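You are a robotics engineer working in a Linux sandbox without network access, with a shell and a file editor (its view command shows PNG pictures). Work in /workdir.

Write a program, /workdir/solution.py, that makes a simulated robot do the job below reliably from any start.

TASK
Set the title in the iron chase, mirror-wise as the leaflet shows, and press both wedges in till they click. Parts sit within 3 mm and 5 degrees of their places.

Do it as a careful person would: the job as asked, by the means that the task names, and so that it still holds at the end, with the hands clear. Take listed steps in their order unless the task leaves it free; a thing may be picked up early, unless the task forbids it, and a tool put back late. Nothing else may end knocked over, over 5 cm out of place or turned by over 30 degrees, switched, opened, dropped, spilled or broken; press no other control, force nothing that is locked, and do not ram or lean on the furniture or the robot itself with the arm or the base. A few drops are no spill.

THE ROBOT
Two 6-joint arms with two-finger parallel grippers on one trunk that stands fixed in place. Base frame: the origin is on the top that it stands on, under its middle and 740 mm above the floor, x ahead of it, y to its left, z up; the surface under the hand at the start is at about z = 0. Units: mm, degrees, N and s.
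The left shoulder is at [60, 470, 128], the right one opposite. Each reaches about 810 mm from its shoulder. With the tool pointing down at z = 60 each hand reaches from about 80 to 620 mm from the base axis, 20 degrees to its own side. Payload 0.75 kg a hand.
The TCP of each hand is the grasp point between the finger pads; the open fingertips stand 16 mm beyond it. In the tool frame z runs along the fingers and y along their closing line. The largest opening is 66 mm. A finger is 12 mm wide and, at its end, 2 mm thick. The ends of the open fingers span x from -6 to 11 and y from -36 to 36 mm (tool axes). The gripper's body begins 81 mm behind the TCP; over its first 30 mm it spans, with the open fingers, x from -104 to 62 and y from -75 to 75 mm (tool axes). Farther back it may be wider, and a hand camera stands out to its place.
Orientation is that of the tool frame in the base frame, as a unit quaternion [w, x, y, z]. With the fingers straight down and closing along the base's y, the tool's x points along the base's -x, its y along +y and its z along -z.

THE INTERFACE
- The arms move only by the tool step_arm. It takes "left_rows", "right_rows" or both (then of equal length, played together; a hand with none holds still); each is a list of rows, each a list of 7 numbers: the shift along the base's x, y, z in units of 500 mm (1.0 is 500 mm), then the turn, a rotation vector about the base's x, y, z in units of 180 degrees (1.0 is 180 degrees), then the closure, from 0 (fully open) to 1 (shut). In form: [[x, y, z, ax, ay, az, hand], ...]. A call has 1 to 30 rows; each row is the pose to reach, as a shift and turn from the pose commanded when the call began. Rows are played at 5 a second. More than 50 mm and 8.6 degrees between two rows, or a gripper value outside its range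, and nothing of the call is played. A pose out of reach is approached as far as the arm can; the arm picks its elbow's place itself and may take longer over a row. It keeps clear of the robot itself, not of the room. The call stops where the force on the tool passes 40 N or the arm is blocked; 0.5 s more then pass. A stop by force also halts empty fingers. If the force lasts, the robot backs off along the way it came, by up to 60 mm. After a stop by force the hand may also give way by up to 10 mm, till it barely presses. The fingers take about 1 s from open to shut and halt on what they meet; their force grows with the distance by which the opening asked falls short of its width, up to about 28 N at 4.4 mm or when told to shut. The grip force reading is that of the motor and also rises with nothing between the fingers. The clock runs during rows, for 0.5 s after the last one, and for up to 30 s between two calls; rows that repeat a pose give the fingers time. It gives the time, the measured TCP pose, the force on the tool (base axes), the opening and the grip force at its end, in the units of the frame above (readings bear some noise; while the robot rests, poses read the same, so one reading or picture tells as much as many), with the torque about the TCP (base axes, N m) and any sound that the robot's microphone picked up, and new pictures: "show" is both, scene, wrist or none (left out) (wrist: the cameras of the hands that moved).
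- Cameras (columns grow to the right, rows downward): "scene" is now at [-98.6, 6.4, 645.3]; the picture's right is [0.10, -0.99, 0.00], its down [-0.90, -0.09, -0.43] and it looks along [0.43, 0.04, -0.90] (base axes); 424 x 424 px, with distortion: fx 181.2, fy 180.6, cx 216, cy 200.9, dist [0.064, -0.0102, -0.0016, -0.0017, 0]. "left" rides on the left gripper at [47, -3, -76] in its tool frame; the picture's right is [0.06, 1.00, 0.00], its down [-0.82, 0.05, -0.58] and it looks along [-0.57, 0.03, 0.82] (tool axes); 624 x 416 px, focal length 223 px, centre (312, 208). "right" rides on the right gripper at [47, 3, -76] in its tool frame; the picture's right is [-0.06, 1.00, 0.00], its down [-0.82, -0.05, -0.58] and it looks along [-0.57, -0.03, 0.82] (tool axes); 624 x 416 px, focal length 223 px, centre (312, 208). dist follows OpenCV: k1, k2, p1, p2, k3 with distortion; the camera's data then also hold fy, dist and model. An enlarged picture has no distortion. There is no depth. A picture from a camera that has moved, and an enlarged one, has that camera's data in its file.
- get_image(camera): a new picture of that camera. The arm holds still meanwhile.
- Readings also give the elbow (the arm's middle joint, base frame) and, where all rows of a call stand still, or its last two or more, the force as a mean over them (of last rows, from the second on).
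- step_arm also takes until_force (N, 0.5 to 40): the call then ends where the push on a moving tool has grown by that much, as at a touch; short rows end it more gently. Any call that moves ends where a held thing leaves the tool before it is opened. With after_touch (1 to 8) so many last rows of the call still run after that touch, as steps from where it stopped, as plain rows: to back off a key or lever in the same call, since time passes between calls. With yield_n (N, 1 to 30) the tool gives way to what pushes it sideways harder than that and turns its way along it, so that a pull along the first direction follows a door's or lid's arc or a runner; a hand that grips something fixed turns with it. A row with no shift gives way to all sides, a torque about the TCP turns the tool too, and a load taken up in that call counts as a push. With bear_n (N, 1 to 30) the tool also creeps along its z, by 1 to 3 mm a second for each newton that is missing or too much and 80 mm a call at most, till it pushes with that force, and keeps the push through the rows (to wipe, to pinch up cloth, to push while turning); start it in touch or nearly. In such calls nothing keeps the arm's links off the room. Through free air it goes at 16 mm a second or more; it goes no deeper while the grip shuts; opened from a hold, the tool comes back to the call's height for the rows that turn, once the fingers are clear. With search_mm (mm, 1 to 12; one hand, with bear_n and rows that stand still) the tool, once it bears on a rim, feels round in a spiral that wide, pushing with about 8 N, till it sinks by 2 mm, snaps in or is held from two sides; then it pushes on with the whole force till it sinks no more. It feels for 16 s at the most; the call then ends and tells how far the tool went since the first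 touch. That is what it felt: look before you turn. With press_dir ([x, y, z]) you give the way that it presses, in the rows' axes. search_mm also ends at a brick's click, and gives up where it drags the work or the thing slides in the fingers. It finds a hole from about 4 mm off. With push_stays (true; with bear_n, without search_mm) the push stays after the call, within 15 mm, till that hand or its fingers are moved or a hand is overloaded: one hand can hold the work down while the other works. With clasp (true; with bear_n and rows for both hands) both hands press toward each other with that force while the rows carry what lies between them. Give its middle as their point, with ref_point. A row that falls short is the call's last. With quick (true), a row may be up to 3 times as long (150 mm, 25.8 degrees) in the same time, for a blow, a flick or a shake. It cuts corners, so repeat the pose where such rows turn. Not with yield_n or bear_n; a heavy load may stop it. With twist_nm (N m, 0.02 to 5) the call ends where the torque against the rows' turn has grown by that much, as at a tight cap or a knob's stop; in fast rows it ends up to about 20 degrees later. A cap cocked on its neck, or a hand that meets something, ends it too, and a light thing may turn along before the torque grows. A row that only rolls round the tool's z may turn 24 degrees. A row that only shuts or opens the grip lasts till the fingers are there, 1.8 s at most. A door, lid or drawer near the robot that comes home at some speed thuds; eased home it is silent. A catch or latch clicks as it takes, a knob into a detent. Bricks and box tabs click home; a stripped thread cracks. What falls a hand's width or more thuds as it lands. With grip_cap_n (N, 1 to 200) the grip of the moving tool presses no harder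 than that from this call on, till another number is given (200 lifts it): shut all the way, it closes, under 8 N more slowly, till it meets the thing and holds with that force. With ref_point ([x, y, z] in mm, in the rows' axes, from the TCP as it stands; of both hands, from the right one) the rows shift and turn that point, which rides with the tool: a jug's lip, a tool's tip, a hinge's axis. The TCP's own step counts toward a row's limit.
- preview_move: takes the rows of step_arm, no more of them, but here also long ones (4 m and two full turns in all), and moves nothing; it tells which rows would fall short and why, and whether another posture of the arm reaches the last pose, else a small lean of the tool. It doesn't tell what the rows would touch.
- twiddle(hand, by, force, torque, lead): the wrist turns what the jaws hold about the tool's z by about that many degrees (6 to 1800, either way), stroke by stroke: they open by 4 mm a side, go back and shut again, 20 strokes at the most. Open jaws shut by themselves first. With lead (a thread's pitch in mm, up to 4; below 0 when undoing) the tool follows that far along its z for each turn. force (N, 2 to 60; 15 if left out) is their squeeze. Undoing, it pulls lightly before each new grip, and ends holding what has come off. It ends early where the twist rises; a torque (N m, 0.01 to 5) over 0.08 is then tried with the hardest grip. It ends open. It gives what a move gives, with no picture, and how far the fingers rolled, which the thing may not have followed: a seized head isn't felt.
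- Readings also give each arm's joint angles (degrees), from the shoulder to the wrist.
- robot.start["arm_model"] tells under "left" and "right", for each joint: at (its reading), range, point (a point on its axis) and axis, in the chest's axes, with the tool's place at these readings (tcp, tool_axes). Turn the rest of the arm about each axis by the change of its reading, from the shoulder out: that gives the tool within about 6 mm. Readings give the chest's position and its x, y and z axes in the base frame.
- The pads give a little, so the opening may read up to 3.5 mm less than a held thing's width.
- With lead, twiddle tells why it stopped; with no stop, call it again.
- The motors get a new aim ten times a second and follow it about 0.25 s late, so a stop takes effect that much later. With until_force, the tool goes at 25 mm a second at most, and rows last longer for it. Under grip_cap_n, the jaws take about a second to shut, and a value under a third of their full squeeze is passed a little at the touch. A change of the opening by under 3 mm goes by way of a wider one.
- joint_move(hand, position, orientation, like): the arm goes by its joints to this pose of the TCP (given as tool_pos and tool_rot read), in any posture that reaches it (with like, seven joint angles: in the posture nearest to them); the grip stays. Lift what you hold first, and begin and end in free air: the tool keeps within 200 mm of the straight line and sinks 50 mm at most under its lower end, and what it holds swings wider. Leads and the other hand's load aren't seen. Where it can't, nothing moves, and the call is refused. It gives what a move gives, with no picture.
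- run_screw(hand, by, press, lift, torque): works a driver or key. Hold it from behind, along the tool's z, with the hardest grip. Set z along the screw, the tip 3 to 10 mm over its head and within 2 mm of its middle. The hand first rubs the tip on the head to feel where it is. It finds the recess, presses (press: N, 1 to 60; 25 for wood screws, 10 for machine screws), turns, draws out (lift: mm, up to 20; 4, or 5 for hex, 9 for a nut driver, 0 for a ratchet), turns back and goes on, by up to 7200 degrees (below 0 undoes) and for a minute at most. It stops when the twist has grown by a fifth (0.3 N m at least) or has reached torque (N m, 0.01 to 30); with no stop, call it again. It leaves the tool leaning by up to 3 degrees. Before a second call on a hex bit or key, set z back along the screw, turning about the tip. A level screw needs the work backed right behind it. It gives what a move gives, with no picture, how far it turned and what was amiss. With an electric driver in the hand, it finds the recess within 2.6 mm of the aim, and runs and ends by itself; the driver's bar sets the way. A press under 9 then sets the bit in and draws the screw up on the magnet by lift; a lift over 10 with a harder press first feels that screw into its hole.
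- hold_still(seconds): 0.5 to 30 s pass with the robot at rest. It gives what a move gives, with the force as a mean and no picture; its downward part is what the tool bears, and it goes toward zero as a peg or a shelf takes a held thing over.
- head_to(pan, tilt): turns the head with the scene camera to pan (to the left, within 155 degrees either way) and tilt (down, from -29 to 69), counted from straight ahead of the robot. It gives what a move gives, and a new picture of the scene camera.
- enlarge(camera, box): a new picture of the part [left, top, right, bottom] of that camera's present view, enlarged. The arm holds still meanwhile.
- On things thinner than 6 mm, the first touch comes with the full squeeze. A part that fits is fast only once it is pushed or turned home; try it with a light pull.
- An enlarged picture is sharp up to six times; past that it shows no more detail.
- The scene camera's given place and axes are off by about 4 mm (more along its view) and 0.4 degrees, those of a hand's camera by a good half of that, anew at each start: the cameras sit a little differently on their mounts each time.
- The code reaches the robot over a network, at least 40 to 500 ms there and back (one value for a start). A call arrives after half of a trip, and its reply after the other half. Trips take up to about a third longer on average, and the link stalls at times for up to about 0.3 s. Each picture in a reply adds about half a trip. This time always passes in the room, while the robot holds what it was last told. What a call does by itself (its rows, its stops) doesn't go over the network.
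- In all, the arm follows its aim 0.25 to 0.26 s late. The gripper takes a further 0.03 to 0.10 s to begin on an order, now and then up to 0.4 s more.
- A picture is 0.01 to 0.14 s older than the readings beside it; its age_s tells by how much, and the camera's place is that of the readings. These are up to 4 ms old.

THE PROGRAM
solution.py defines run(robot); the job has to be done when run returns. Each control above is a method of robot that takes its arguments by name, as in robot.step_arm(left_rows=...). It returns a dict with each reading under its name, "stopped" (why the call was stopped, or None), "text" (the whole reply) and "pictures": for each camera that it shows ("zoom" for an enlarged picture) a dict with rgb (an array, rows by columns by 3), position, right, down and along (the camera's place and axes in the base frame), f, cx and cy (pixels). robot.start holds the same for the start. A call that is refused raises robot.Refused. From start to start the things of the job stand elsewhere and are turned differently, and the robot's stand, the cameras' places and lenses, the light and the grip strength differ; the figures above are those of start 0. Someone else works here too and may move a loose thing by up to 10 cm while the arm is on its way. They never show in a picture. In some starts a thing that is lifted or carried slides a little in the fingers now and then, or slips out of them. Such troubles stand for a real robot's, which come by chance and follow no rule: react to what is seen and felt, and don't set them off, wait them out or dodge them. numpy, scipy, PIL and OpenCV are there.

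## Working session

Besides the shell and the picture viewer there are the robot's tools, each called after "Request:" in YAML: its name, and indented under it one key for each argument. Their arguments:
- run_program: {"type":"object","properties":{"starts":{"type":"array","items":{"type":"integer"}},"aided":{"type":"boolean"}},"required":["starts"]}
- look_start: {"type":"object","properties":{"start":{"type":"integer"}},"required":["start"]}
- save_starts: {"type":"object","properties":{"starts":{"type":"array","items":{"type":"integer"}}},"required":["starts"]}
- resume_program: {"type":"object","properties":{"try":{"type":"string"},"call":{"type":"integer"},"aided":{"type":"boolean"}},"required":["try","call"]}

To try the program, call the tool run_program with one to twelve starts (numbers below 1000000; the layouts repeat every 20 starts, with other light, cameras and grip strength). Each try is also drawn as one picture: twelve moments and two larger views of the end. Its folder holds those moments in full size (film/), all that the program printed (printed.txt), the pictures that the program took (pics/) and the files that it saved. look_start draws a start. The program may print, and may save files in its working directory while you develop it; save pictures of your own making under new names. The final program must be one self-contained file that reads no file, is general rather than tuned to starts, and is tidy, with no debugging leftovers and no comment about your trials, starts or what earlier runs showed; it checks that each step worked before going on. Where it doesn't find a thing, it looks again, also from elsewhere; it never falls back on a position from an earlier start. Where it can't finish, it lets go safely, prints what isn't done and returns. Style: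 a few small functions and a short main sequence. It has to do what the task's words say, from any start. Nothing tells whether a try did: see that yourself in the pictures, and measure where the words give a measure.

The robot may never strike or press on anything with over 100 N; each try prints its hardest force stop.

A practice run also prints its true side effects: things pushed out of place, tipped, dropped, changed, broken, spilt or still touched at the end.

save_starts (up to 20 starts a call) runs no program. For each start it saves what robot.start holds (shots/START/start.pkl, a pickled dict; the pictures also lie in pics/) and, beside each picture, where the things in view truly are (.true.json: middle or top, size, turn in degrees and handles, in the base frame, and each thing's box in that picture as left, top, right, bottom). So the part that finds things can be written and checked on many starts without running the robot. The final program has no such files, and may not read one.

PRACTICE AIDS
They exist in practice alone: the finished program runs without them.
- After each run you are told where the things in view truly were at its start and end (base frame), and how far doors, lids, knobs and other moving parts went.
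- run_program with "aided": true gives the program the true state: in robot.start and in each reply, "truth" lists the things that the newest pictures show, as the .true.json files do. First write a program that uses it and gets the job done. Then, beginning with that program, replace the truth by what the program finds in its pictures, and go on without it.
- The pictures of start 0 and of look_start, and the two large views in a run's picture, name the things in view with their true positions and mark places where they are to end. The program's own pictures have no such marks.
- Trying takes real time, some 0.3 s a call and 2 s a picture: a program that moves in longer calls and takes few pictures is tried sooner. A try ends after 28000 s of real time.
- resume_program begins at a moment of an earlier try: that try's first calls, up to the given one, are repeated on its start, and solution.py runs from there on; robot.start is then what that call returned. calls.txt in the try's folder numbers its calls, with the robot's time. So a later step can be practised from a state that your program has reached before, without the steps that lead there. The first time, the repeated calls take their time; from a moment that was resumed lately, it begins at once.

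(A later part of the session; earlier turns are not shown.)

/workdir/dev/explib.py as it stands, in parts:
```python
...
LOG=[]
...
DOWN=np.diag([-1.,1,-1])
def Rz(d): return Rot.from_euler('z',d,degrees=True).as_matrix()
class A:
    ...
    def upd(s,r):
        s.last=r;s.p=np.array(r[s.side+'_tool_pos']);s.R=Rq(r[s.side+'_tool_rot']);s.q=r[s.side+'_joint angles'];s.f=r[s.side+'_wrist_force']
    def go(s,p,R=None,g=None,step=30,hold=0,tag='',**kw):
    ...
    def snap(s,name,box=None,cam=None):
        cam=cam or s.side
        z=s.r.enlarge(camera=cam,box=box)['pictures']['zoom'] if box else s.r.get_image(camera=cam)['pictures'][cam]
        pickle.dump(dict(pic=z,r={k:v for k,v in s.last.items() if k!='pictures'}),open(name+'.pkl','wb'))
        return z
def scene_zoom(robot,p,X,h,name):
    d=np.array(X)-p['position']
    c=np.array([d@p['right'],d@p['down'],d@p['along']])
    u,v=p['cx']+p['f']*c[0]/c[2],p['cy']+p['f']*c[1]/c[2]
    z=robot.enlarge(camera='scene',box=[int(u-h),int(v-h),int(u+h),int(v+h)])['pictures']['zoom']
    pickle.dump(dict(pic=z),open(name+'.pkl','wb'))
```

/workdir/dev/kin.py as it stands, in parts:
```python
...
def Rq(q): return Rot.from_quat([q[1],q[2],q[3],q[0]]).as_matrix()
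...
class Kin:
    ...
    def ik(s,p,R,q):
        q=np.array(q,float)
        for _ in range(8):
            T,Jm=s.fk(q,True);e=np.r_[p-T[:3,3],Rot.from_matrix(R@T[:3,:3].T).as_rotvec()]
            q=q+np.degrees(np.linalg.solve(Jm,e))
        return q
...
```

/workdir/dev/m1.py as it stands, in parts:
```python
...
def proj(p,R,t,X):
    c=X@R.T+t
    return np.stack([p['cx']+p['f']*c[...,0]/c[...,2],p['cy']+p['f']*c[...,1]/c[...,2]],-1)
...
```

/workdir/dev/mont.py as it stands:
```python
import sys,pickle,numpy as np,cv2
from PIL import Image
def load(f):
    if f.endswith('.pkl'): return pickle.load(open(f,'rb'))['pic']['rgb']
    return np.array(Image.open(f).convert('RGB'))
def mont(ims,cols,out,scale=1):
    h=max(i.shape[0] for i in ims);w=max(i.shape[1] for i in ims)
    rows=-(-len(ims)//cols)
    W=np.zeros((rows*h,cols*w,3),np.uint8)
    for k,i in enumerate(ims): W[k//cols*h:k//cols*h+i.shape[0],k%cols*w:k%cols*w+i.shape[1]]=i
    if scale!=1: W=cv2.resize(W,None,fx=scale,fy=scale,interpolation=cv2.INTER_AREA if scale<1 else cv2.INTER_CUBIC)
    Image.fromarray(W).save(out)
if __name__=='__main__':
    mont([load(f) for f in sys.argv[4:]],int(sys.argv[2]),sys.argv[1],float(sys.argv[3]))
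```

Request:
run_program:
  starts: [0,13,18]
  aided: true

```text
start 0: the program ran to its end; ended at 162 s after 110 calls; force stops 0; side effects: none; picture: runs/006_start0/film.png
truly, at the start (base frame, mm): iron chase middle [301.0, 1.0, 9.0], turned -178.0 degrees; letter m type middle [206.0, -116.0, 12.0], turned 74.0 degrees; letter u type middle [103.0, 127.0, 12.0], turned -96.0 degrees; letter b type middle [405.0, -217.0, 12.0], turned -53.0 degrees; letter l type middle [172.0, 89.0, 12.0], turned -72.0 degrees; letter a type middle [311.0, 399.0, 12.0], turned -150.0 degrees; rosette type middle [148.0, 17.0, 12.0], turned -90.0 degrees; wooden spacer middle [321.0, 187.0, 10.0], turned -51.0 degrees; wooden spacer middle [284.0, -178.0, 10.0], turned -70.0 degrees; red wedge middle [291.0, 125.0, 11.0], turned 5.0 degrees; orange wedge middle [464.0, 316.0, 11.0], turned 173.0 degrees; title leaflet middle [476.0, 41.0, 147.0], turned -90.0 degrees; green handle middle [375.0, -275.0, 45.0], turned -90.0 degrees; red handle middle [305.0, -275.0, 45.0], turned -90.0 degrees; blue handle middle [235.0, -275.0, 45.0], turned -90.0 degrees; white handle middle [335.0, -340.0, 45.0], turned -90.0 degrees
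truly, at the end (base frame, mm): iron chase middle [301.0, 1.0, 9.0], turned -178.0 degrees; letter m type middle [206.0, -116.0, 12.0], turned 74.0 degrees; letter u type middle [103.0, 127.0, 12.0], turned -96.0 degrees; letter b type middle [405.0, -217.0, 12.0], turned -53.0 degrees; letter l type middle [172.0, 89.0, 12.0], turned -72.0 degrees; letter a type middle [311.0, 399.0, 12.0], turned -150.0 degrees; rosette type middle [148.0, 17.0, 12.0], turned -90.0 degrees; wooden spacer middle [321.0, 187.0, 10.0], turned -51.0 degrees; wooden spacer middle [284.0, -178.0, 10.0], turned -70.0 degrees; red wedge middle [291.0, 125.0, 11.0], turned 5.0 degrees; orange wedge middle [464.0, 316.0, 11.0], turned 173.0 degrees; yellow handle middle [235.0, -340.0, 45.0], turned -90.0 degrees; blue handle middle [235.0, -275.0, 45.0], turned -90.0 degrees; red handle middle [305.0, -275.0, 45.0], turned -90.0 degrees; white handle middle [335.0, -340.0, 45.0], turned -90.0 degrees; green handle middle [375.0, -275.0, 45.0], turned -90.0 degrees
left [ 1.2 -1.9 -3.1] 1.6 None
right [ 0.6  1.9 -3.4] 4.1 None

start 13: the program ran to its end; ended at 119 s after 110 calls; force stops 0; side effects: none; picture: runs/006_start13/film.png
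truly, at the start (base frame, mm): iron chase middle [251.0, -78.0, 9.0], turned 91.0 degrees; letter m type middle [313.0, -229.0, 12.0], turned 73.0 degrees; letter u type middle [463.0, 297.0, 12.0], turned 28.0 degrees; letter b type middle [249.0, 86.0, 12.0], turned 96.0 degrees; letter l type middle [139.0, 55.0, 12.0], turned -155.0 degrees; letter a type middle [372.0, 107.0, 12.0], turned 83.0 degrees; rosette type middle [147.0, -120.0, 12.0], turned -11.0 degrees; wooden spacer middle [290.0, 294.0, 10.0], turned -103.0 degrees; wooden spacer middle [352.0, -162.0, 10.0], turned -90.0 degrees; red wedge middle [95.0, -62.0, 11.0], turned 126.0 degrees; orange wedge middle [203.0, 253.0, 11.0], turned 51.0 degrees; title leaflet middle [482.0, 0.0, 147.0], turned -90.0 degrees; green handle middle [375.0, -325.0, 45.0], turned -90.0 degrees; red handle middle [305.0, -325.0, 45.0], turned -90.0 degrees; blue handle middle [235.0, -325.0, 45.0], turned -90.0 degrees; white handle middle [335.0, -390.0, 45.0], turned -90.0 degrees
truly, at the end (base frame, mm): iron chase middle [251.0, -78.0, 9.0], turned 91.0 degrees; letter m type middle [313.0, -229.0, 12.0], turned 73.0 degrees; letter u type middle [463.0, 297.0, 12.0], turned 28.0 degrees; letter b type middle [249.0, 86.0, 12.0], turned 96.0 degrees; letter l type middle [139.0, 55.0, 12.0], turned -155.0 degrees; letter a type middle [372.0, 107.0, 12.0], turned 83.0 degrees; rosette type middle [147.0, -120.0, 12.0], turned -11.0 degrees; wooden spacer middle [290.0, 294.0, 10.0], turned -103.0 degrees; wooden spacer middle [352.0, -162.0, 10.0], turned -90.0 degrees; red wedge middle [95.0, -62.0, 11.0], turned 126.0 degrees; orange wedge middle [203.0, 253.0, 11.0], turned 51.0 degrees; blue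 handle middle [235.0, -325.0, 45.0], turned -90.0 degrees; red handle middle [305.0, -325.0, 45.0], turned -90.0 degrees; yellow handle middle [235.0, -390.0, 45.0], turned -90.0 degrees; white handle middle [335.0, -390.0, 45.0], turned -90.0 degrees; green handle middle [375.0, -325.0, 45.0], turned -90.0 degrees
left [ 0.3 -1.7 -2.7] 1.7 None
right [ 0.   2.3 -3.3] 3.5 None

start 18: the program ran to its end; ended at 124 s after 110 calls; force stops 0; side effects: none; picture: runs/006_start18/film.png
truly, at the start (base frame, mm): iron chase middle [241.0, -23.0, 9.0], turned -2.0 degrees; letter m type middle [347.0, -121.0, 12.0], turned -114.0 degrees; letter u type middle [402.0, 334.0, 12.0], turned -163.0 degrees; letter b type middle [68.0, -128.0, 12.0], turned 73.0 degrees; letter l type middle [467.0, 265.0, 12.0], turned -92.0 degrees; letter a type middle [159.0, 265.0, 12.0], turned 171.0 degrees; rosette type middle [251.0, -177.0, 12.0], turned 72.0 degrees; wooden spacer middle [159.0, 179.0, 10.0], turned 64.0 degrees; wooden spacer middle [211.0, -221.0, 10.0], turned -179.0 degrees; red wedge middle [281.0, 87.0, 11.0], turned 7.0 degrees; orange wedge middle [252.0, 292.0, 11.0], turned -132.0 degrees; title leaflet middle [470.0, 5.0, 147.0], turned -89.0 degrees; red handle middle [305.0, -325.0, 45.0], turned -90.0 degrees; blue handle middle [235.0, -325.0, 45.0], turned -90.0 degrees; green handle middle [375.0, -325.0, 45.0], turned -90.0 degrees; yellow handle middle [235.0, -390.0, 45.0], turned -90.0 degrees
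truly, at the end (base frame, mm): iron chase middle [241.0, -23.0, 9.0], turned -2.0 degrees; letter m type middle [347.0, -121.0, 12.0], turned -114.0 degrees; letter u type middle [402.0, 334.0, 12.0], turned -163.0 degrees; letter b type middle [68.0, -128.0, 12.0], turned 73.0 degrees; letter l type middle [467.0, 265.0, 12.0], turned -92.0 degrees; letter a type middle [159.0, 265.0, 12.0], turned 171.0 degrees; rosette type middle [251.0, -177.0, 12.0], turned 72.0 degrees; wooden spacer middle [159.0, 179.0, 10.0], turned 64.0 degrees; wooden spacer middle [211.0, -221.0, 10.0], turned -179.0 degrees; red wedge middle [281.0, 87.0, 11.0], turned 7.0 degrees; orange wedge middle [252.0, 292.0, 11.0], turned -132.0 degrees; blue handle middle [235.0, -325.0, 45.0], turned -90.0 degrees; red handle middle [305.0, -325.0, 45.0], turned -90.0 degrees; yellow handle middle [235.0, -390.0, 45.0], turned -90.0 degrees; white handle middle [335.0, -390.0, 45.0], turned -90.0 degrees; green handle middle [375.0, -325.0, 45.0], turned -90.0 degrees
left [-0.3 -1.8 -3.3] 1.4 None
right [ 0.1  1.9 -3.5] 3.4 None
```

```bash
cd /workdir; cat > dev/a1.py <<'E'
import sys; sys.path.insert(0,'dev')
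from kin import *
np.set_printoptions(precision=2,suppress=True,linewidth=200)
for s in (0,13,18):
  L=pickle.load(open(f'runs/006_start{s}/log.pkl','rb'))
  for side in('left','right'):
    k=Kin(pickle.load(open(f'shots/{s}/start.pkl','rb')),side);Q=[];E=[]
    for l in L:
        if l['side']!=side: continue
        r=l['r'];q=np.array(r[side+'_joint angles'])[J]
        qm=k.ik(np.array(r[side+'_tool_pos']),Rq(r[side+'_tool_rot']),q);qc=k.ik(l['cp'],l['cR'],q)
        Q.append(qm);E.append(qc-qm)
    Q=np.array(Q);E=np.array(E);D=np.diff(Q,axis=0,prepend=Q[:1])
    print(s,side)
    for h in(0,1):
        i=np.arange(15+h,39,2);o=[]
        for j in range(6):
            p=E[i,j][D[i,j]>.3];m=E[i,j][D[i,j]<-.3]
            o.append(f'b{(p.mean()+m.mean())/2:+.2f} d{(p.mean()-m.mean())/2:+.2f} s{np.r_[p-p.mean(),m-m.mean()].std():.2f}')
        print('  hold',2*h,' | '.join(o))
    if s==0 and side=='left': print(np.c_[D[:24],E[:24]])
E
python3 dev/a1.py
```

```text
0 left
  hold 0 b-0.06 d+0.08 s0.08 | b-1.19 d+0.74 s0.14 | b-0.55 d+0.28 s0.29 | b-0.03 d+0.22 s0.11 | b+0.15 d+0.23 s0.27 | b-0.05 d+0.36 s0.22
  hold 2 b-0.05 d+0.10 s0.15 | b-1.17 d+0.76 s0.09 | b-0.50 d+0.49 s0.20 | b-0.05 d+0.13 s0.14 | b-0.00 d+0.07 s0.28 | b-0.04 d+0.27 s0.13
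[[  0.     0.     0.     0.     0.     0.     0.05  -0.77  -0.45  -0.06  -0.36   0.05]
 [ -1.59   2.51   4.08   0.    -7.35  -1.26  -0.13  -0.69   0.39  -0.06  -0.52  -0.47]
 [  2.24   0.03  -7.51   0.03   8.77 -57.33   0.32  -1.52  -0.23  -0.13  -0.35  -0.45]
 [  0.06   4.9   -0.34  -0.03  -4.82  -0.2    0.16  -0.49  -1.18  -0.1   -0.18  -0.35]
 [  0.94  -5.67   2.9   -0.11   3.08 -58.91   0.29  -2.27  -0.07  -0.03   0.16  -0.38]
 [  1.96   1.06   4.3   -0.18  -6.72   1.04   0.09  -0.15  -0.53   0.16  -0.14   0.34]
 [ -1.36  -3.88   0.74   0.13   4.6  -50.79  -0.16  -2.04  -0.54   0.02   0.26  -0.49]
 [  1.88  -0.78  10.21  -0.15  -9.5    1.57   0.08  -2.08   0.26   0.17  -0.42   0.08]
 [ -2.31   3.3  -16.81   0.19  12.77  77.03  -0.29  -0.82  -0.57   0.    -0.06   0.36]
 [  0.39   4.59   0.32   0.16  -5.21   0.88   0.24  -0.2   -0.82  -0.15  -0.13   0.4 ]
 [ -1.93  -4.84   2.19  -0.11   3.68  87.44  -0.23  -1.99  -0.54   0.02   0.33   0.58]
 [ -1.8    0.73   5.14   0.02  -7.15  -1.    -0.2   -0.13  -0.76  -0.    -0.03  -0.2 ]
 [  1.46  -4.1    0.68   0.03   4.74  71.26   0.26  -2.06  -0.33  -0.04   0.08   0.46]
 [ -1.2   -2.57  13.79  -0.04 -11.22  -0.95  -0.22  -1.94  -0.31   0.01  -0.05  -0.27]
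 [  2.17  -6.45   4.92  -0.     1.32 -67.19   0.04  -1.87  -0.38   0.01   0.2   -0.65]
 [  0.05   0.92  -1.12   2.13  -0.64  -0.64   0.05  -0.53  -1.04   0.13  -0.1   -0.39]
 [  1.37  -1.17   0.97  -4.19   2.08   0.06   0.26  -2.07   0.03  -0.29   0.03   0.12]
 [ -2.17   0.35  -0.42   1.49  -2.66  -0.2   -0.06  -0.52  -0.79   0.35  -0.41  -0.36]
 [ -0.72  -1.18   1.28  -0.27   1.7    2.06   0.03  -1.96   0.17  -0.25  -0.36   0.47]
 [  3.88   0.79  -0.21  -0.27  -1.72   0.51  -0.06  -0.44  -0.67  -0.    -0.26  -0.09]
 [ -2.11  -1.62  -0.17   2.68   2.04  -0.22  -0.18  -1.87  -0.09  -0.18  -0.04  -0.14]
 [ -2.41   0.11   0.03  -3.5   -0.21  -0.2   -0.16   0.08  -0.94  -0.26   0.31  -0.26]
 [  2.5    0.12   1.     1.94  -0.28  -0.52   0.11  -1.38  -0.05   0.04  -0.07  -0.24]
 [ -1.92   1.91   0.07   1.16  -1.5    0.04  -0.19  -0.49  -0.9    0.27  -0.16  -0.03]]
0 right
  hold 0 b-0.00 d+0.08 s0.10 | b-1.32 d+0.79 s0.20 | b-0.21 d+0.49 s0.33 | b-0.09 d+0.15 s0.12 | b-0.24 d+0.17 s0.27 | b-0.00 d+0.39 s0.19
  hold 2 b-0.01 d+0.19 s0.13 | b-1.34 d+0.62 s0.13 | b-0.29 d+0.20 s0.20 | b-0.01 d+0.12 s0.10 | b-0.13 d+0.01 s0.18 | b-0.06 d+0.27 s0.20
13 left
  hold 0 b+0.99 d+0.05 s0.23 | b+7.98 d+0.70 s0.33 | b-14.94 d+0.68 s0.45 | b+0.05 d+0.22 s0.12 | b+4.84 d+0.12 s0.36 | b-9.33 d+0.11 s0.27
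  hold 2 b+0.94 d+0.22 s0.14 | b+7.74 d+0.74 s0.21 | b-14.06 d+0.35 s0.41 | b+0.03 d+0.18 s0.06 | b+4.58 d-0.11 s0.24 | b-9.42 d+0.26 s0.18
13 right
  hold 0 b+0.08 d+0.17 s0.12 | b-0.85 d+0.53 s0.16 | b-0.62 d+0.19 s0.18 | b-0.04 d+0.13 s0.14 | b-0.00 d+0.25 s0.25 | b+0.05 d+0.22 s0.09
  hold 2 b+0.09 d+0.13 s0.12 | b-0.86 d+0.57 s0.16 | b-0.53 d+0.43 s0.29 | b+0.04 d+0.07 s0.10 | b-0.07 d+0.07 s0.14 | b+0.06 d+0.24 s0.22
18 left
  hold 0 b-0.05 d+0.20 s0.09 | b-1.22 d+0.76 s0.11 | b-0.37 d+0.52 s0.09 | b+0.01 d+0.27 s0.12 | b-0.09 d+0.03 s0.19 | b+0.02 d+0.28 s0.18
  hold 2 b-0.11 d+0.16 s0.07 | b-1.20 d+0.71 s0.10 | b-0.52 d+0.47 s0.18 | b-0.05 d+0.11 s0.07 | b+0.04 d+0.06 s0.14 | b+0.03 d+0.25 s0.16
18 right
  hold 0 b+0.03 d+0.15 s0.08 | b-0.93 d+0.64 s0.11 | b-0.71 d+0.56 s0.12 | b-0.00 d+0.11 s0.07 | b-0.05 d+0.18 s0.24 | b+0.10 d+0.29 s0.14
  hold 2 b+0.02 d+0.21 s0.11 | b-1.00 d+0.63 s0.09 | b-0.54 d+0.45 s0.12 | b-0.05 d+0.16 s0.15 | b+0.04 d+0.06 s0.17 | b-0.10 d+0.23 s0.12
```

```bash
cd /workdir; python3 - <<'E'
import sys; sys.path.insert(0,'dev')
from mont import *
ims=[load(f'runs/006_start{s}/{n}.pkl')[:250,100:524] for s in (0,13,18) for n in ('left3','right9','right1')]
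mont(ims,3,'pics/m.png',1)
E
```

```text
(no output)
```

View /workdir/pics/m.png

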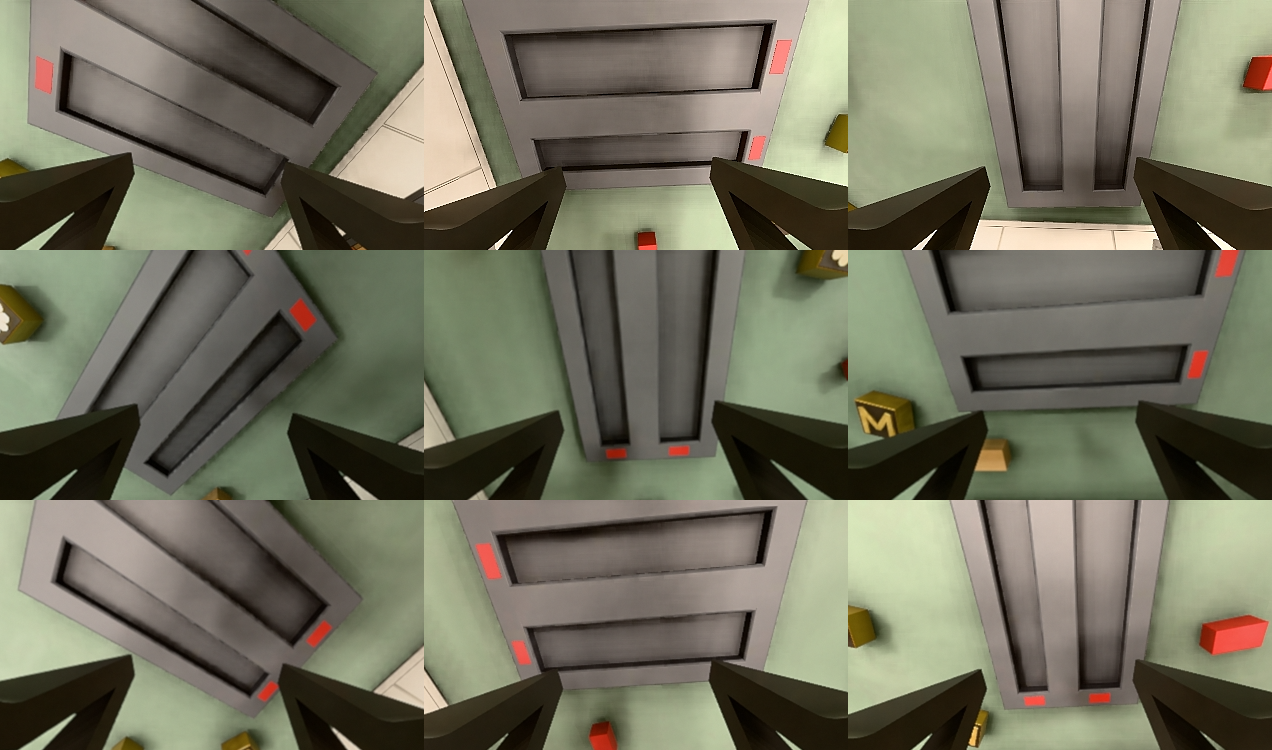

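```bash
cd /workdir; cat > dev/g1.py <<'E'
import sys; sys.path.insert(0,'dev')
from m1 import *
T=[('A',(330,-30),-24,27,30),('M',(321,-125),-18,29,30),('B',(176,180),-27,23,30),('R',(161,-35),-6,22,22),('U',(322,324),169,25,30),('L',(313,392),-62,21,30)]
ims=[]
for i,(n,c,yaw,w,d) in enumerate(T):
    p=pickle.load(open(f'runs/005_start7/s{i}.pkl','rb'))['pic']
    Rc=np.array([p['right'],p['down'],p['along']])
    def ortho(c,yaw,z,s,h):
        Rw=Rot.from_euler('z',yaw,degrees=True).as_matrix();R=Rc@Rw;t=Rc@(np.array([*c,0])-p['position'])
        xs=np.arange(-h*s,h*s)/s+.5/s
        X=np.stack([*np.meshgrid(xs,-xs),np.full((len(xs),len(xs)),z)],-1);u=(proj(p,R,t,X)-.5).astype(np.float32)
        return cv2.remap(p['rgb'],u[...,0],u[...,1],cv2.INTER_CUBIC),Rw
    im,Rw=ortho(c,yaw,22,10,28);f=im.astype(float)
    m=((f[...,0]>f[...,1]*1.25)&(f[...,2]>f[...,1]*.45)&(f[...,0]<110)).astype(np.uint8)
    m=cv2.morphologyEx(m,cv2.MORPH_OPEN,np.ones((5,5)))
    (u,v),(a,b),ang=cv2.minAreaRect(np.argwhere(m)[:,::-1].astype(np.float32));print(n,a/10,b/10,ang)
    c=np.array(c)+Rw[:2,:2]@[(u+.5)/10-28,28-(v+.5)/10]
    im,_=ortho(c,yaw,23,12,17)
    for x in range(-15,16,5):
        k=int((x+17)*12);im[k,::3]=(0,255,255);im[::3,k]=(0,255,255)
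    ims.append(im)
mont(ims,3,'pics/m.png')
E
python3 dev/g1.py
```

```text
A 24.85602569580078 28.021609497070312 0.42757248878479004
M 28.098419189453125 26.89362487792969 89.74980163574219
B 21.006768798828126 27.940573120117186 0.34104228019714355
R 20.416273498535155 20.405790710449217 0.46205273270606995
U 17.302655029296876 0.4029515266418457 89.66097259521484
L 18.4042236328125 4.520266723632813 89.67630004882812
```

View /workdir/pics/m.png

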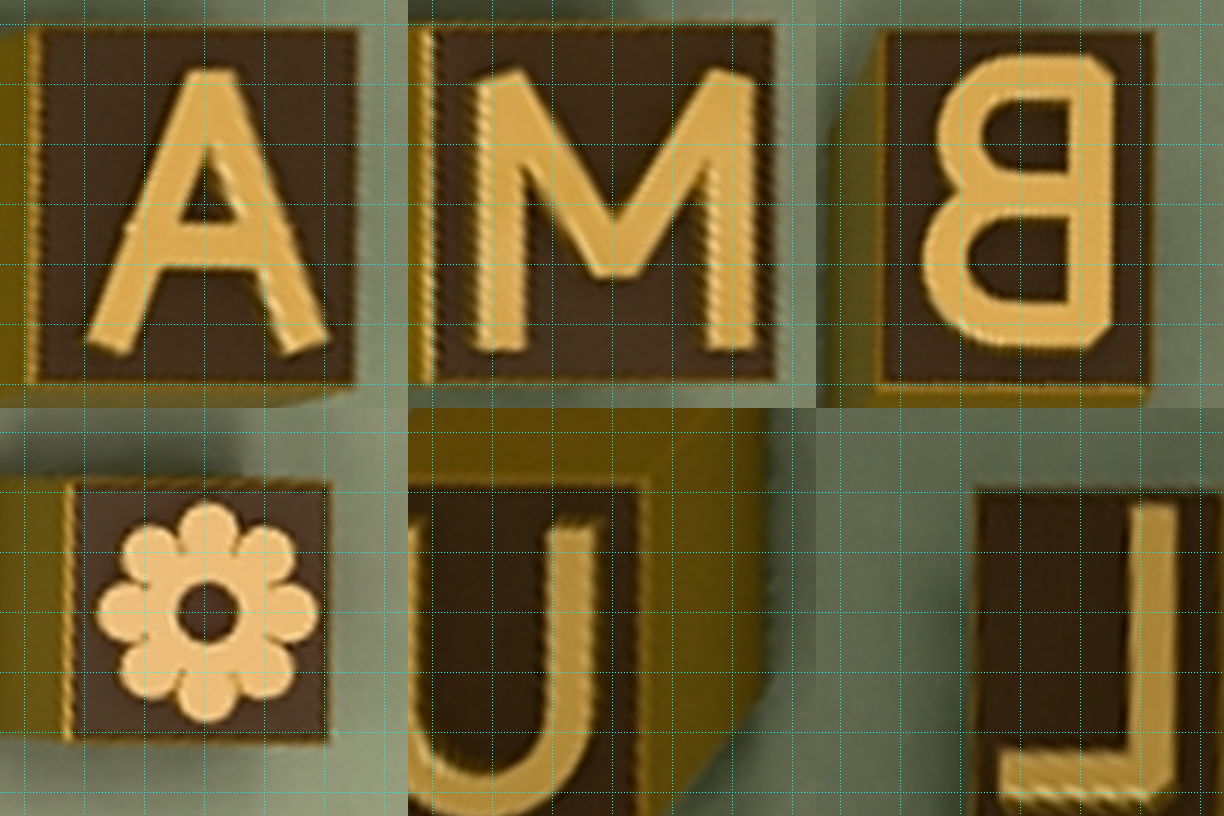

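```bash
cd /workdir; cat dev/explib.py > solution.py; cat >> solution.py <<'E'
def quat(R): q=Rot.from_matrix(R).as_quat(); return [q[3],q[0],q[1],q[2]]
def run(robot):
    a=A(robot,'left')
    sc=robot.head_to(pan=10,tilt=55)['pictures']['scene']
    scene_zoom(robot,sc,(446,-50,55),12,'above')
    r=robot.joint_move(hand='left',position=[280,330,200],orientation=quat(DOWN));a.upd(r);a.cp=np.array([280,330,200.]);a.cR=DOWN
    def goto(p,R=None,**k):
        a.go(p,R,**k)
        for i in range(2): a.go(a.cp+(np.array(p)-a.p),step=5)
    a.go((330,0,150),DOWN); a.snap('leaf');a.snap('leafz',[200,170,350,270])
    for n,X,yaw,w in [('B',(176,180),-27,30),('S',(239,277),119,22),('O',(307,247),-21,22),('U',(322,324),169,30)]:
        yaw=(yaw+90)%180-90;R=Rz(yaw)@DOWN
        g=1-(w+20)/66
        goto((*X,65),R,g=g); a.snap(n+'0',[212,90,412,223])
        goto((*X,24)); a.snap(n+'1',[212,90,412,223])
        p=a.cp.copy()
        a.go(a.cp,g=1,hold=5,tag='shut'); a.snap(n+'2',[212,90,412,223])
        a.go(a.cp+[0,0,55],tag='lift'); a.snap(n+'3',[212,90,412,223]);q=a.cp.copy()
        goto((288+(24 if w==30 else -28),99,62),Rz(-93)@DOWN); a.snap(n+'4',[212,90,412,223]);a.snap(n+'5');a.snap(n+'6',[132,0,492,240])
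        print([t for t in robot.get_image(camera='left').get('truth',[])][:3])
        a.go(a.cp+[0,0,20]);a.go(q,R);a.go(p+[0,0,1],step=10);a.go(a.cp,g=g,hold=4);a.go(a.cp+[0,0,60])
    pickle.dump(LOG,open('log.pkl','wb'))
E
```

```text
(no output)
```

Request:
run_program:
  starts: [7]
  aided: true

```text
start 7: the program ran to its end; ended at 95 s after 102 calls; force stops 0; side effects: none; picture: runs/007_start7/film.png
truly, at the start (base frame, mm): iron chase middle [288.0, 99.0, 9.0], turned -93.0 degrees; letter m type middle [321.0, -125.0, 12.0], turned -18.0 degrees; letter u type middle [322.0, 324.0, 12.0], turned 169.0 degrees; letter b type middle [176.0, 180.0, 12.0], turned -27.0 degrees; letter l type middle [313.0, 392.0, 12.0], turned -62.0 degrees; letter a type middle [330.0, -30.0, 12.0], turned -24.0 degrees; rosette type middle [161.0, -35.0, 12.0], turned -6.0 degrees; wooden spacer middle [239.0, 277.0, 10.0], turned 119.0 degrees; wooden spacer middle [58.0, -89.0, 10.0], turned -59.0 degrees; red wedge middle [389.0, 98.0, 11.0], turned -121.0 degrees; orange wedge middle [307.0, 247.0, 11.0], turned -21.0 degrees; tool leaflet middle [482.0, -470.0, 147.0], turned -90.0 degrees; iron tool stand middle [310.0, -470.0, 17.0], turned -90.0 degrees; white handle middle [335.0, -290.0, 45.0], turned -90.0 degrees; star head middle [343.0, -670.0, 34.0], turned -90.0 degrees; ferrule middle [225.0, -470.0, 7.0], turned -90.0 degrees
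truly, at the end (base frame, mm): iron chase middle [288.0, 99.0, 9.0], turned -93.0 degrees; letter m type middle [321.0, -125.0, 12.0], turned -18.0 degrees; letter u type middle [324.0, 319.0, 12.0], turned 169.0 degrees; letter b type middle [180.0, 181.0, 12.0], turned -27.0 degrees; letter l type middle [313.0, 392.0, 12.0], turned -62.0 degrees; letter a type middle [330.0, -30.0, 12.0], turned -24.0 degrees; rosette type middle [161.0, -35.0, 12.0], turned -6.0 degrees; wooden spacer middle [238.0, 274.0, 10.0], turned 120.0 degrees; wooden spacer middle [58.0, -89.0, 10.0], turned -59.0 degrees; red wedge middle [389.0, 98.0, 11.0], turned -121.0 degrees; orange wedge middle [309.0, 241.0, 11.0], turned -20.0 degrees; tool leaflet middle [482.0, -470.0, 147.0], turned -90.0 degrees; iron tool stand middle [310.0, -470.0, 17.0], turned -90.0 degrees; white handle middle [335.0, -290.0, 45.0], turned -90.0 degrees; star head middle [343.0, -670.0, 34.0], turned -90.0 degrees; ferrule middle [225.0, -470.0, 7.0], turned -90.0 degrees
shut t 15.3 cmd [177.5 179.3  24.6] err [-2.2  1.2 -2. ] [ 0.3  0.3 -0.2] F [-1.1, 0.1, 1.2] w 29.0 None
lift t 16.4 cmd [177.5 179.3  79.6] err [ -3.1   6.3 -12.9] [ 1.9  0.9 -0.2] F [0.0, -0.7, -5.1] w 29.0 None
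[{'name': 'iron chase', 'centre': [288.0, 99.0, 9.0], 'size': [176.0, 110.0, 18.0], 'yaw': -93.0, 'tilt': 0, 'foot_top_z': [0.0, 18.0]}, {'name': 'letter m type', 'centre': [321.0, -125.0, 12.0], 'size': [29.0, 30.0, 23.0], 'yaw': -18.0, 'tilt': 0, 'foot_top_z': [0.0, 23.0]}, {'name': 'letter u type', 'centre': [322.0, 324.0, 12.0], 'size': [25.0, 30.0, 23.0], 'yaw': 169.0, 'tilt': 0, 'foot_top_z': [0.0, 23.0]}]
shut t 37.4 cmd [238.7 275.3  24.5] err [-0.1  2.2 -2.3] [0.3 0.2 0.2] F [1.7, -0.4, 1.0] w 20.7 None
lift t 38.5 cmd [238.7 275.3  79.5] err [-4.3  5.1 -8.8] [1.2 1.3 0.1] F [-1.2, -1.9, -3.2] w 20.7 None
[{'name': 'iron chase', 'centre': [288.0, 99.0, 9.0], 'size': [176.0, 110.0, 18.0], 'yaw': -93.0, 'tilt': 0, 'foot_top_z': [0.0, 18.0]}, {'name': 'letter m type', 'centre': [321.0, -125.0, 12.0], 'size': [29.0, 30.0, 23.0], 'yaw': -18.0, 'tilt': 0, 'foot_top_z': [0.0, 23.0]}, {'name': 'letter u type', 'centre': [322.0, 324.0, 12.0], 'size': [25.0, 30.0, 23.0], 'yaw': 169.0, 'tilt': 0, 'foot_top_z': [0.0, 23.0]}]
shut t 58.3 cmd [308.2 242.7  29.2] err [-3.4  4.8 -6.1] [0.6 0.9 0.2] F [-4.5, 3.6, 0.4] w 20.9 None
lift t 59.4 cmd [308.2 242.7  84.2] err [ -5.1   5.5 -13.2] [1.2 1.6 0. ] F [-1.3, 0.5, -3.2] w 20.9 None
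[{'name': 'iron chase', 'centre': [288.0, 99.0, 9.0], 'size': [176.0, 110.0, 18.0], 'yaw': -93.0, 'tilt': 0, 'foot_top_z': [0.0, 18.0]}, {'name': 'letter m type', 'centre': [321.0, -125.0, 12.0], 'size': [29.0, 30.0, 23.0], 'yaw': -18.0, 'tilt': 0, 'foot_top_z': [0.0, 23.0]}, {'name': 'letter u type', 'centre': [322.0, 324.0, 12.0], 'size': [25.0, 30.0, 23.0], 'yaw': 169.0, 'tilt': 0, 'foot_top_z': [0.0, 23.0]}]
shut t 80.3 cmd [325.6 319.5  27.5] err [-3.8  3.8 -4.6] [0.4 0.9 0.3] F [-1.6, 0.8, 0.2] w 29.5 None
lift t 81.3 cmd [325.6 319.5  82.5] err [ -5.5   4.3 -11.9] [1.  1.6 0.3] F [1.2, 0.4, -5.6] w 29.5 None
[{'name': 'iron chase', 'centre': [288.0, 99.0, 9.0], 'size': [176.0, 110.0, 18.0], 'yaw': -93.0, 'tilt': 0, 'foot_top_z': [0.0, 18.0]}, {'name': 'letter m type', 'centre': [321.0, -125.0, 12.0], 'size': [29.0, 30.0, 23.0], 'yaw': -18.0, 'tilt': 0, 'foot_top_z': [0.0, 23.0]}, {'name': 'letter u type', 'centre': [311.0, 97.0, 53.0], 'size': [25.0, 30.0, 23.0], 'yaw': 87.0, 'tilt': 2, 'foot_top_z': [40.0, 65.0]}]
```

```bash
cd /workdir; R=runs/007_start7; python3 dev/mont.py pics/m.png 3 0.75 $R/B{0,2,4}.pkl $R/S{0,4,6}.pkl $R/O{0,4}.pkl $R/U6.pkl;  python3 dev/mont.py pics/m2.png 2 1 $R/above.pkl $R/leafz.pkl
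```

```text
(no output)
```

View /workdir/pics/m.png

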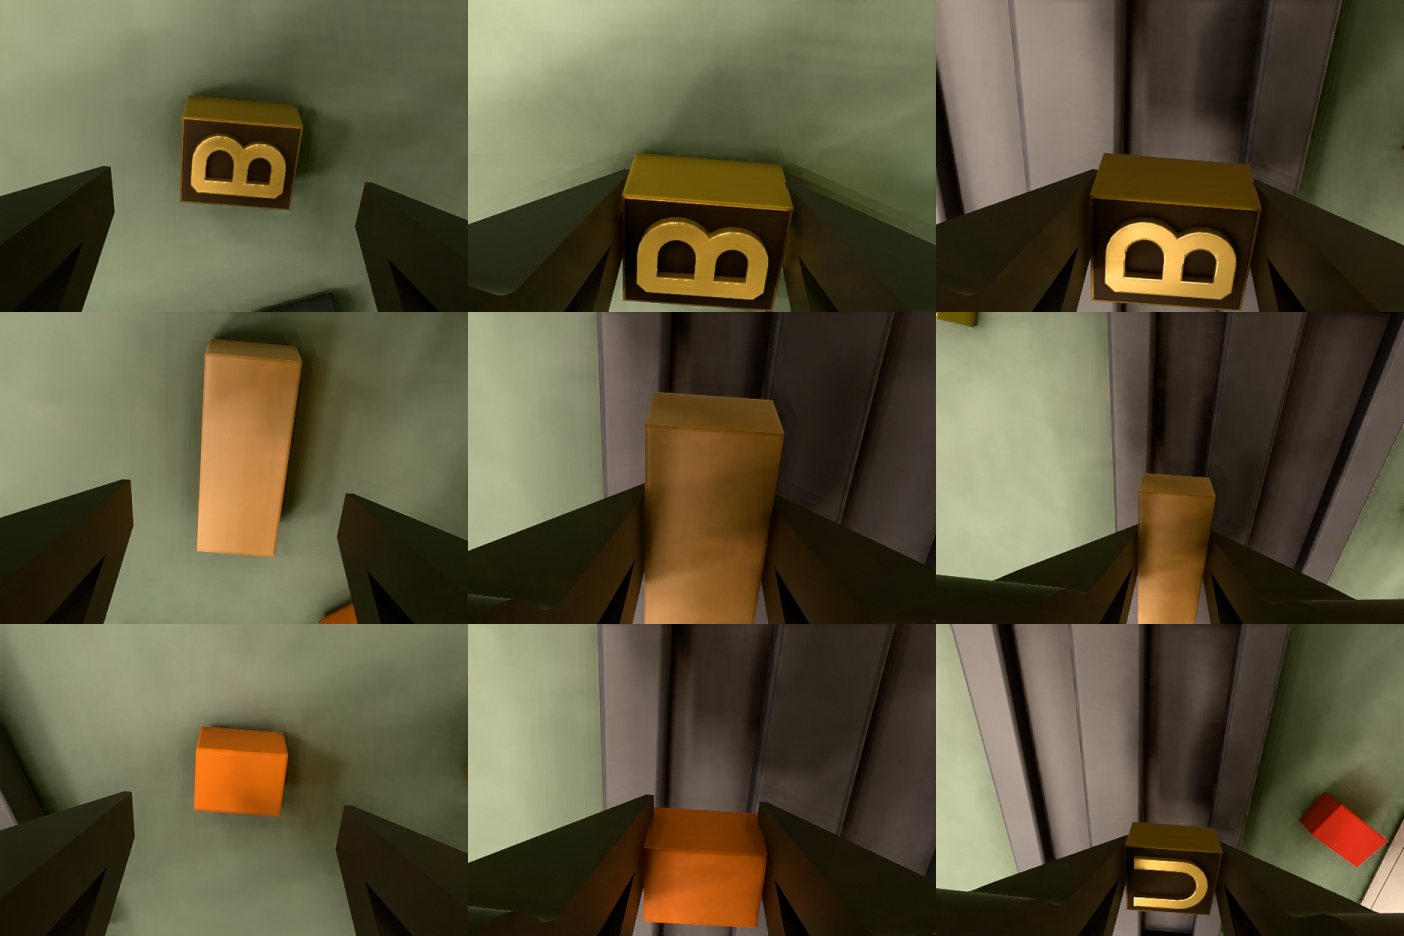

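View /workdir/pics/m2.png

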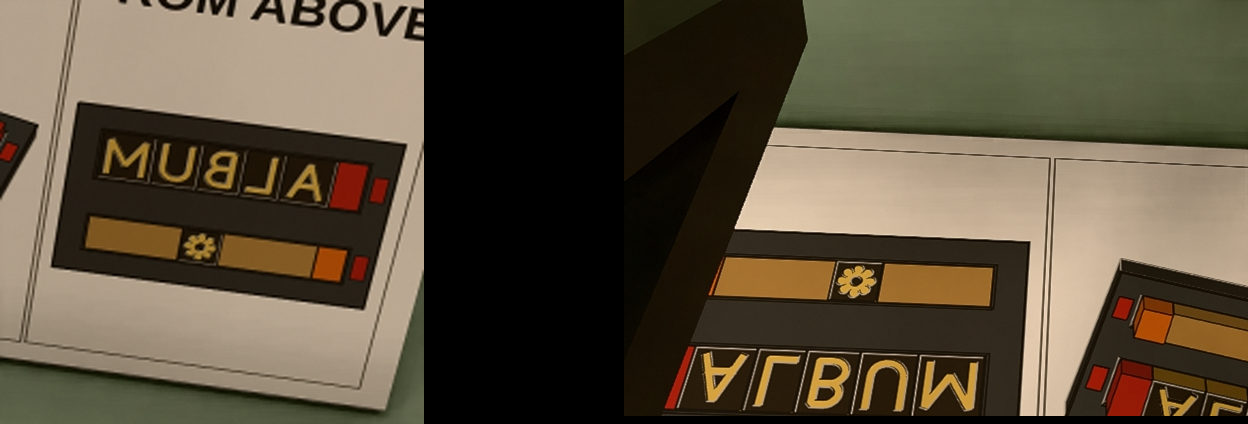

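```bash
cd /workdir; python3 - <<'E'
import sys; sys.path.insert(0,'dev')
from mont import *
from scipy.ndimage import gaussian_filter1d as G, map_coordinates
from scipy.signal import find_peaks
im=load('runs/007_start7/above.pkl')
c=np.array([[78,101],[406,144],[365,310],[52,266.]])
g=im.astype(float).sum(2)
L=[]
for i in range(4):
    a,b=c[i],c[(i+1)%4];t=(b-a)/np.linalg.norm(b-a);n=np.array([-t[1],t[0]]);s=np.arange(-4,4,.05);P=[]
    for k in np.linspace(.1,.9,40):
        p=a+(b-a)*k+n*s[:,None];v=G(map_coordinates(g,p.T[::-1],order=1),12,order=1);P.append(p[abs(v).argmax()])
    vx,vy,x,y=cv2.fitLine(np.array(P,np.float32),cv2.DIST_HUBER,0,.01,.01)[:,0];L.append(np.cross([x,y,1],[x+vx,y+vy,1]))
c=np.array([np.cross(L[i-1],L[i]) for i in range(4)]);c=c[:,:2]/c[:,2:]
H=cv2.getPerspectiveTransform(c.astype(np.float32),np.float32([[0,0],[1760,0],[1760,1100],[0,1100]]))
o=cv2.warpPerspective(im,H,(1760,1100),flags=cv2.INTER_CUBIC).astype(float)
def pk(v,x0,sg=1):
    g=G(v,2,order=1)*10;i,_=find_peaks(abs(g),height=6,prominence=4);return ' '.join(f'{sg*(k/10-x0):.1f}({g[k]:+.0f})' for k in i)
print('row1 top',pk(o[175:190,:,0].mean(0),88));print('row1 mid',pk(o[290:330,:,0].mean(0),88));print('row2',pk(o[740:770,:,0].mean(0),88))
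print('y red',pk(o[:,1460:1560,0].mean(1),55,-1));print('y mark',pk(o[:,1660:1700,0].mean(1),55,-1))
Image.fromarray(o.astype(np.uint8)).resize((1056,660)).save('pics/m.png')
E
```

```text
row1 top -87.7(-105) -86.6(+25) -74.0(-7) -71.9(-8) -70.2(+6) -45.2(-6) -44.0(+38) -42.5(-36) -38.0(+13) -34.4(-8) -24.0(+15) -19.9(-15) -18.4(+48) -17.0(-47) -15.6(+6) -7.9(+9) -4.3(-7) 1.2(-10) 4.7(+24) 6.5(-22) 20.6(+16) 25.0(-12) 26.4(+60) 27.8(-64) 29.0(+16) 53.9(+49) 55.1(-13) 56.2(+50) 71.1(-59) 73.4(+15) 86.1(-11) 87.6(+78)
row1 mid -87.6(-88) -86.1(+27) -73.4(-13) -68.3(+81) -65.0(-87) -62.3(+49) -58.0(-51) -55.5(+54) -51.7(-61) -49.1(+82) -45.9(-82) -43.5(+39) -41.9(-45) -38.6(+91) -35.2(-93) -33.5(+11) -25.8(-14) -24.3(+103) -22.4(+10) -20.9(-107) -18.4(+40) -16.8(-44) -15.3(+9) -11.5(+55) -7.3(-14) -1.2(+20) 2.0(-91) 5.2(+30) 6.7(-36) 8.1(+8) 18.2(-11) 19.9(+88) 23.3(-100) 26.4(+48) 27.8(-56) 29.2(+16) 35.6(+71) 39.5(-69) 43.1(+60) 46.3(-76) 53.5(+32) 56.0(+52) 70.8(-60) 73.6(+13) 76.1(+63) 83.0(-63) 84.7(+7) 86.3(-27) 87.6(+92)
row2 -87.7(-75) -86.0(+19) -73.5(-8) -70.8(+78) -69.2(-12) -19.8(-67) -18.0(+15) -14.0(+30) -12.2(-25) -9.9(+52) -6.3(-91) -4.8(+43) -2.1(-27) 1.7(+39) 4.0(+45) 54.3(-53) 56.0(+84) 57.7(-8) 70.9(-81) 73.6(+16) 76.2(+35) 83.1(-40) 84.6(+11) 86.3(-30) 87.6(+96)
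y red 54.6(-92) 53.1(+21) 40.6(-11) 38.2(+57) 9.4(-57) 6.9(+11) -14.9(-12) -17.3(+72) -38.2(-74) -40.8(+13) -52.9(-18) -54.5(+76)
y mark 54.7(-76) 52.6(+16) 31.1(+50) 16.5(-41) -20.1(+50) -35.4(-41) -53.2(-29) -54.6(+90)
```

View /workdir/pics/m.png

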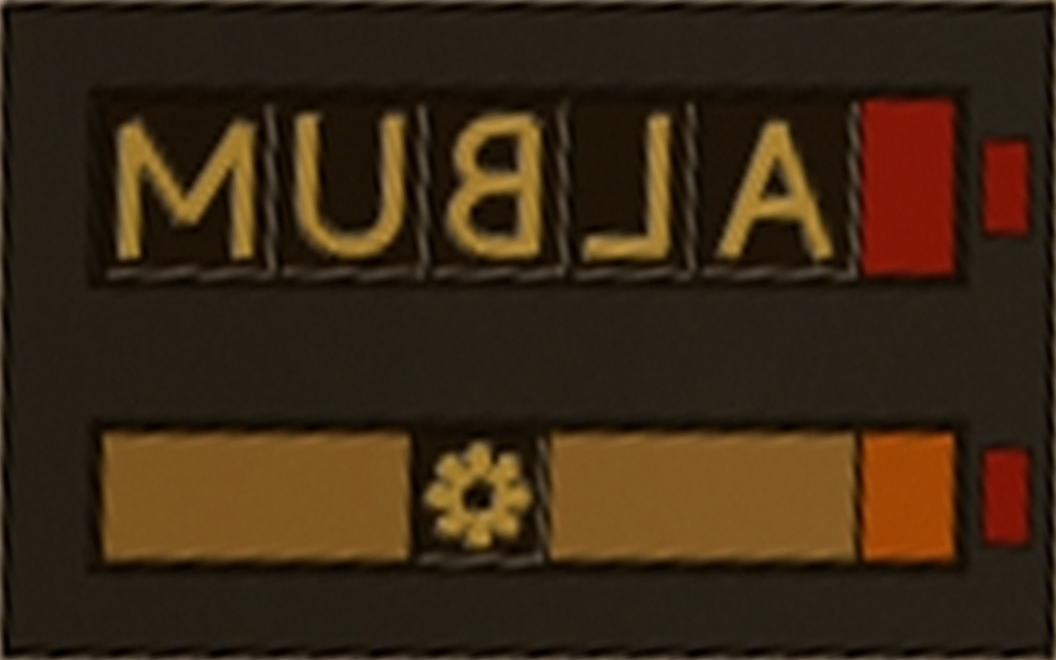

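```bash
cd /workdir
cat dev/explib.py > solution.py; cat >> solution.py <<'E'
def quat(R): q=Rot.from_matrix(R).as_quat(); return [q[3],q[0],q[1],q[2]]
def run(robot):
    for s,sg in(('left',1),('right',-1)):
        a=A(robot,s);a.go([270,sg*480,240],DOWN,step=40)
    p=robot.head_to(pan=0,tilt=60)['pictures']['scene']
    T=[]
    for v in(-.13,.22):
        for u in(-.52,-.1,.32):
            h=.25
            box=[p['cx']+p['f']*(u-h),p['cy']+p['f']*(v-h),p['cx']+p['f']*(u+h),p['cy']+p['f']*(v+h)]
            T.append(robot.enlarge(camera='scene',box=[round(b) for b in box])['pictures']['zoom'])
    pickle.dump(dict(tiles=T,wide=p,truth=robot.start['truth']),open('survey.pkl','wb'))
E
```

```text
(no output)
```

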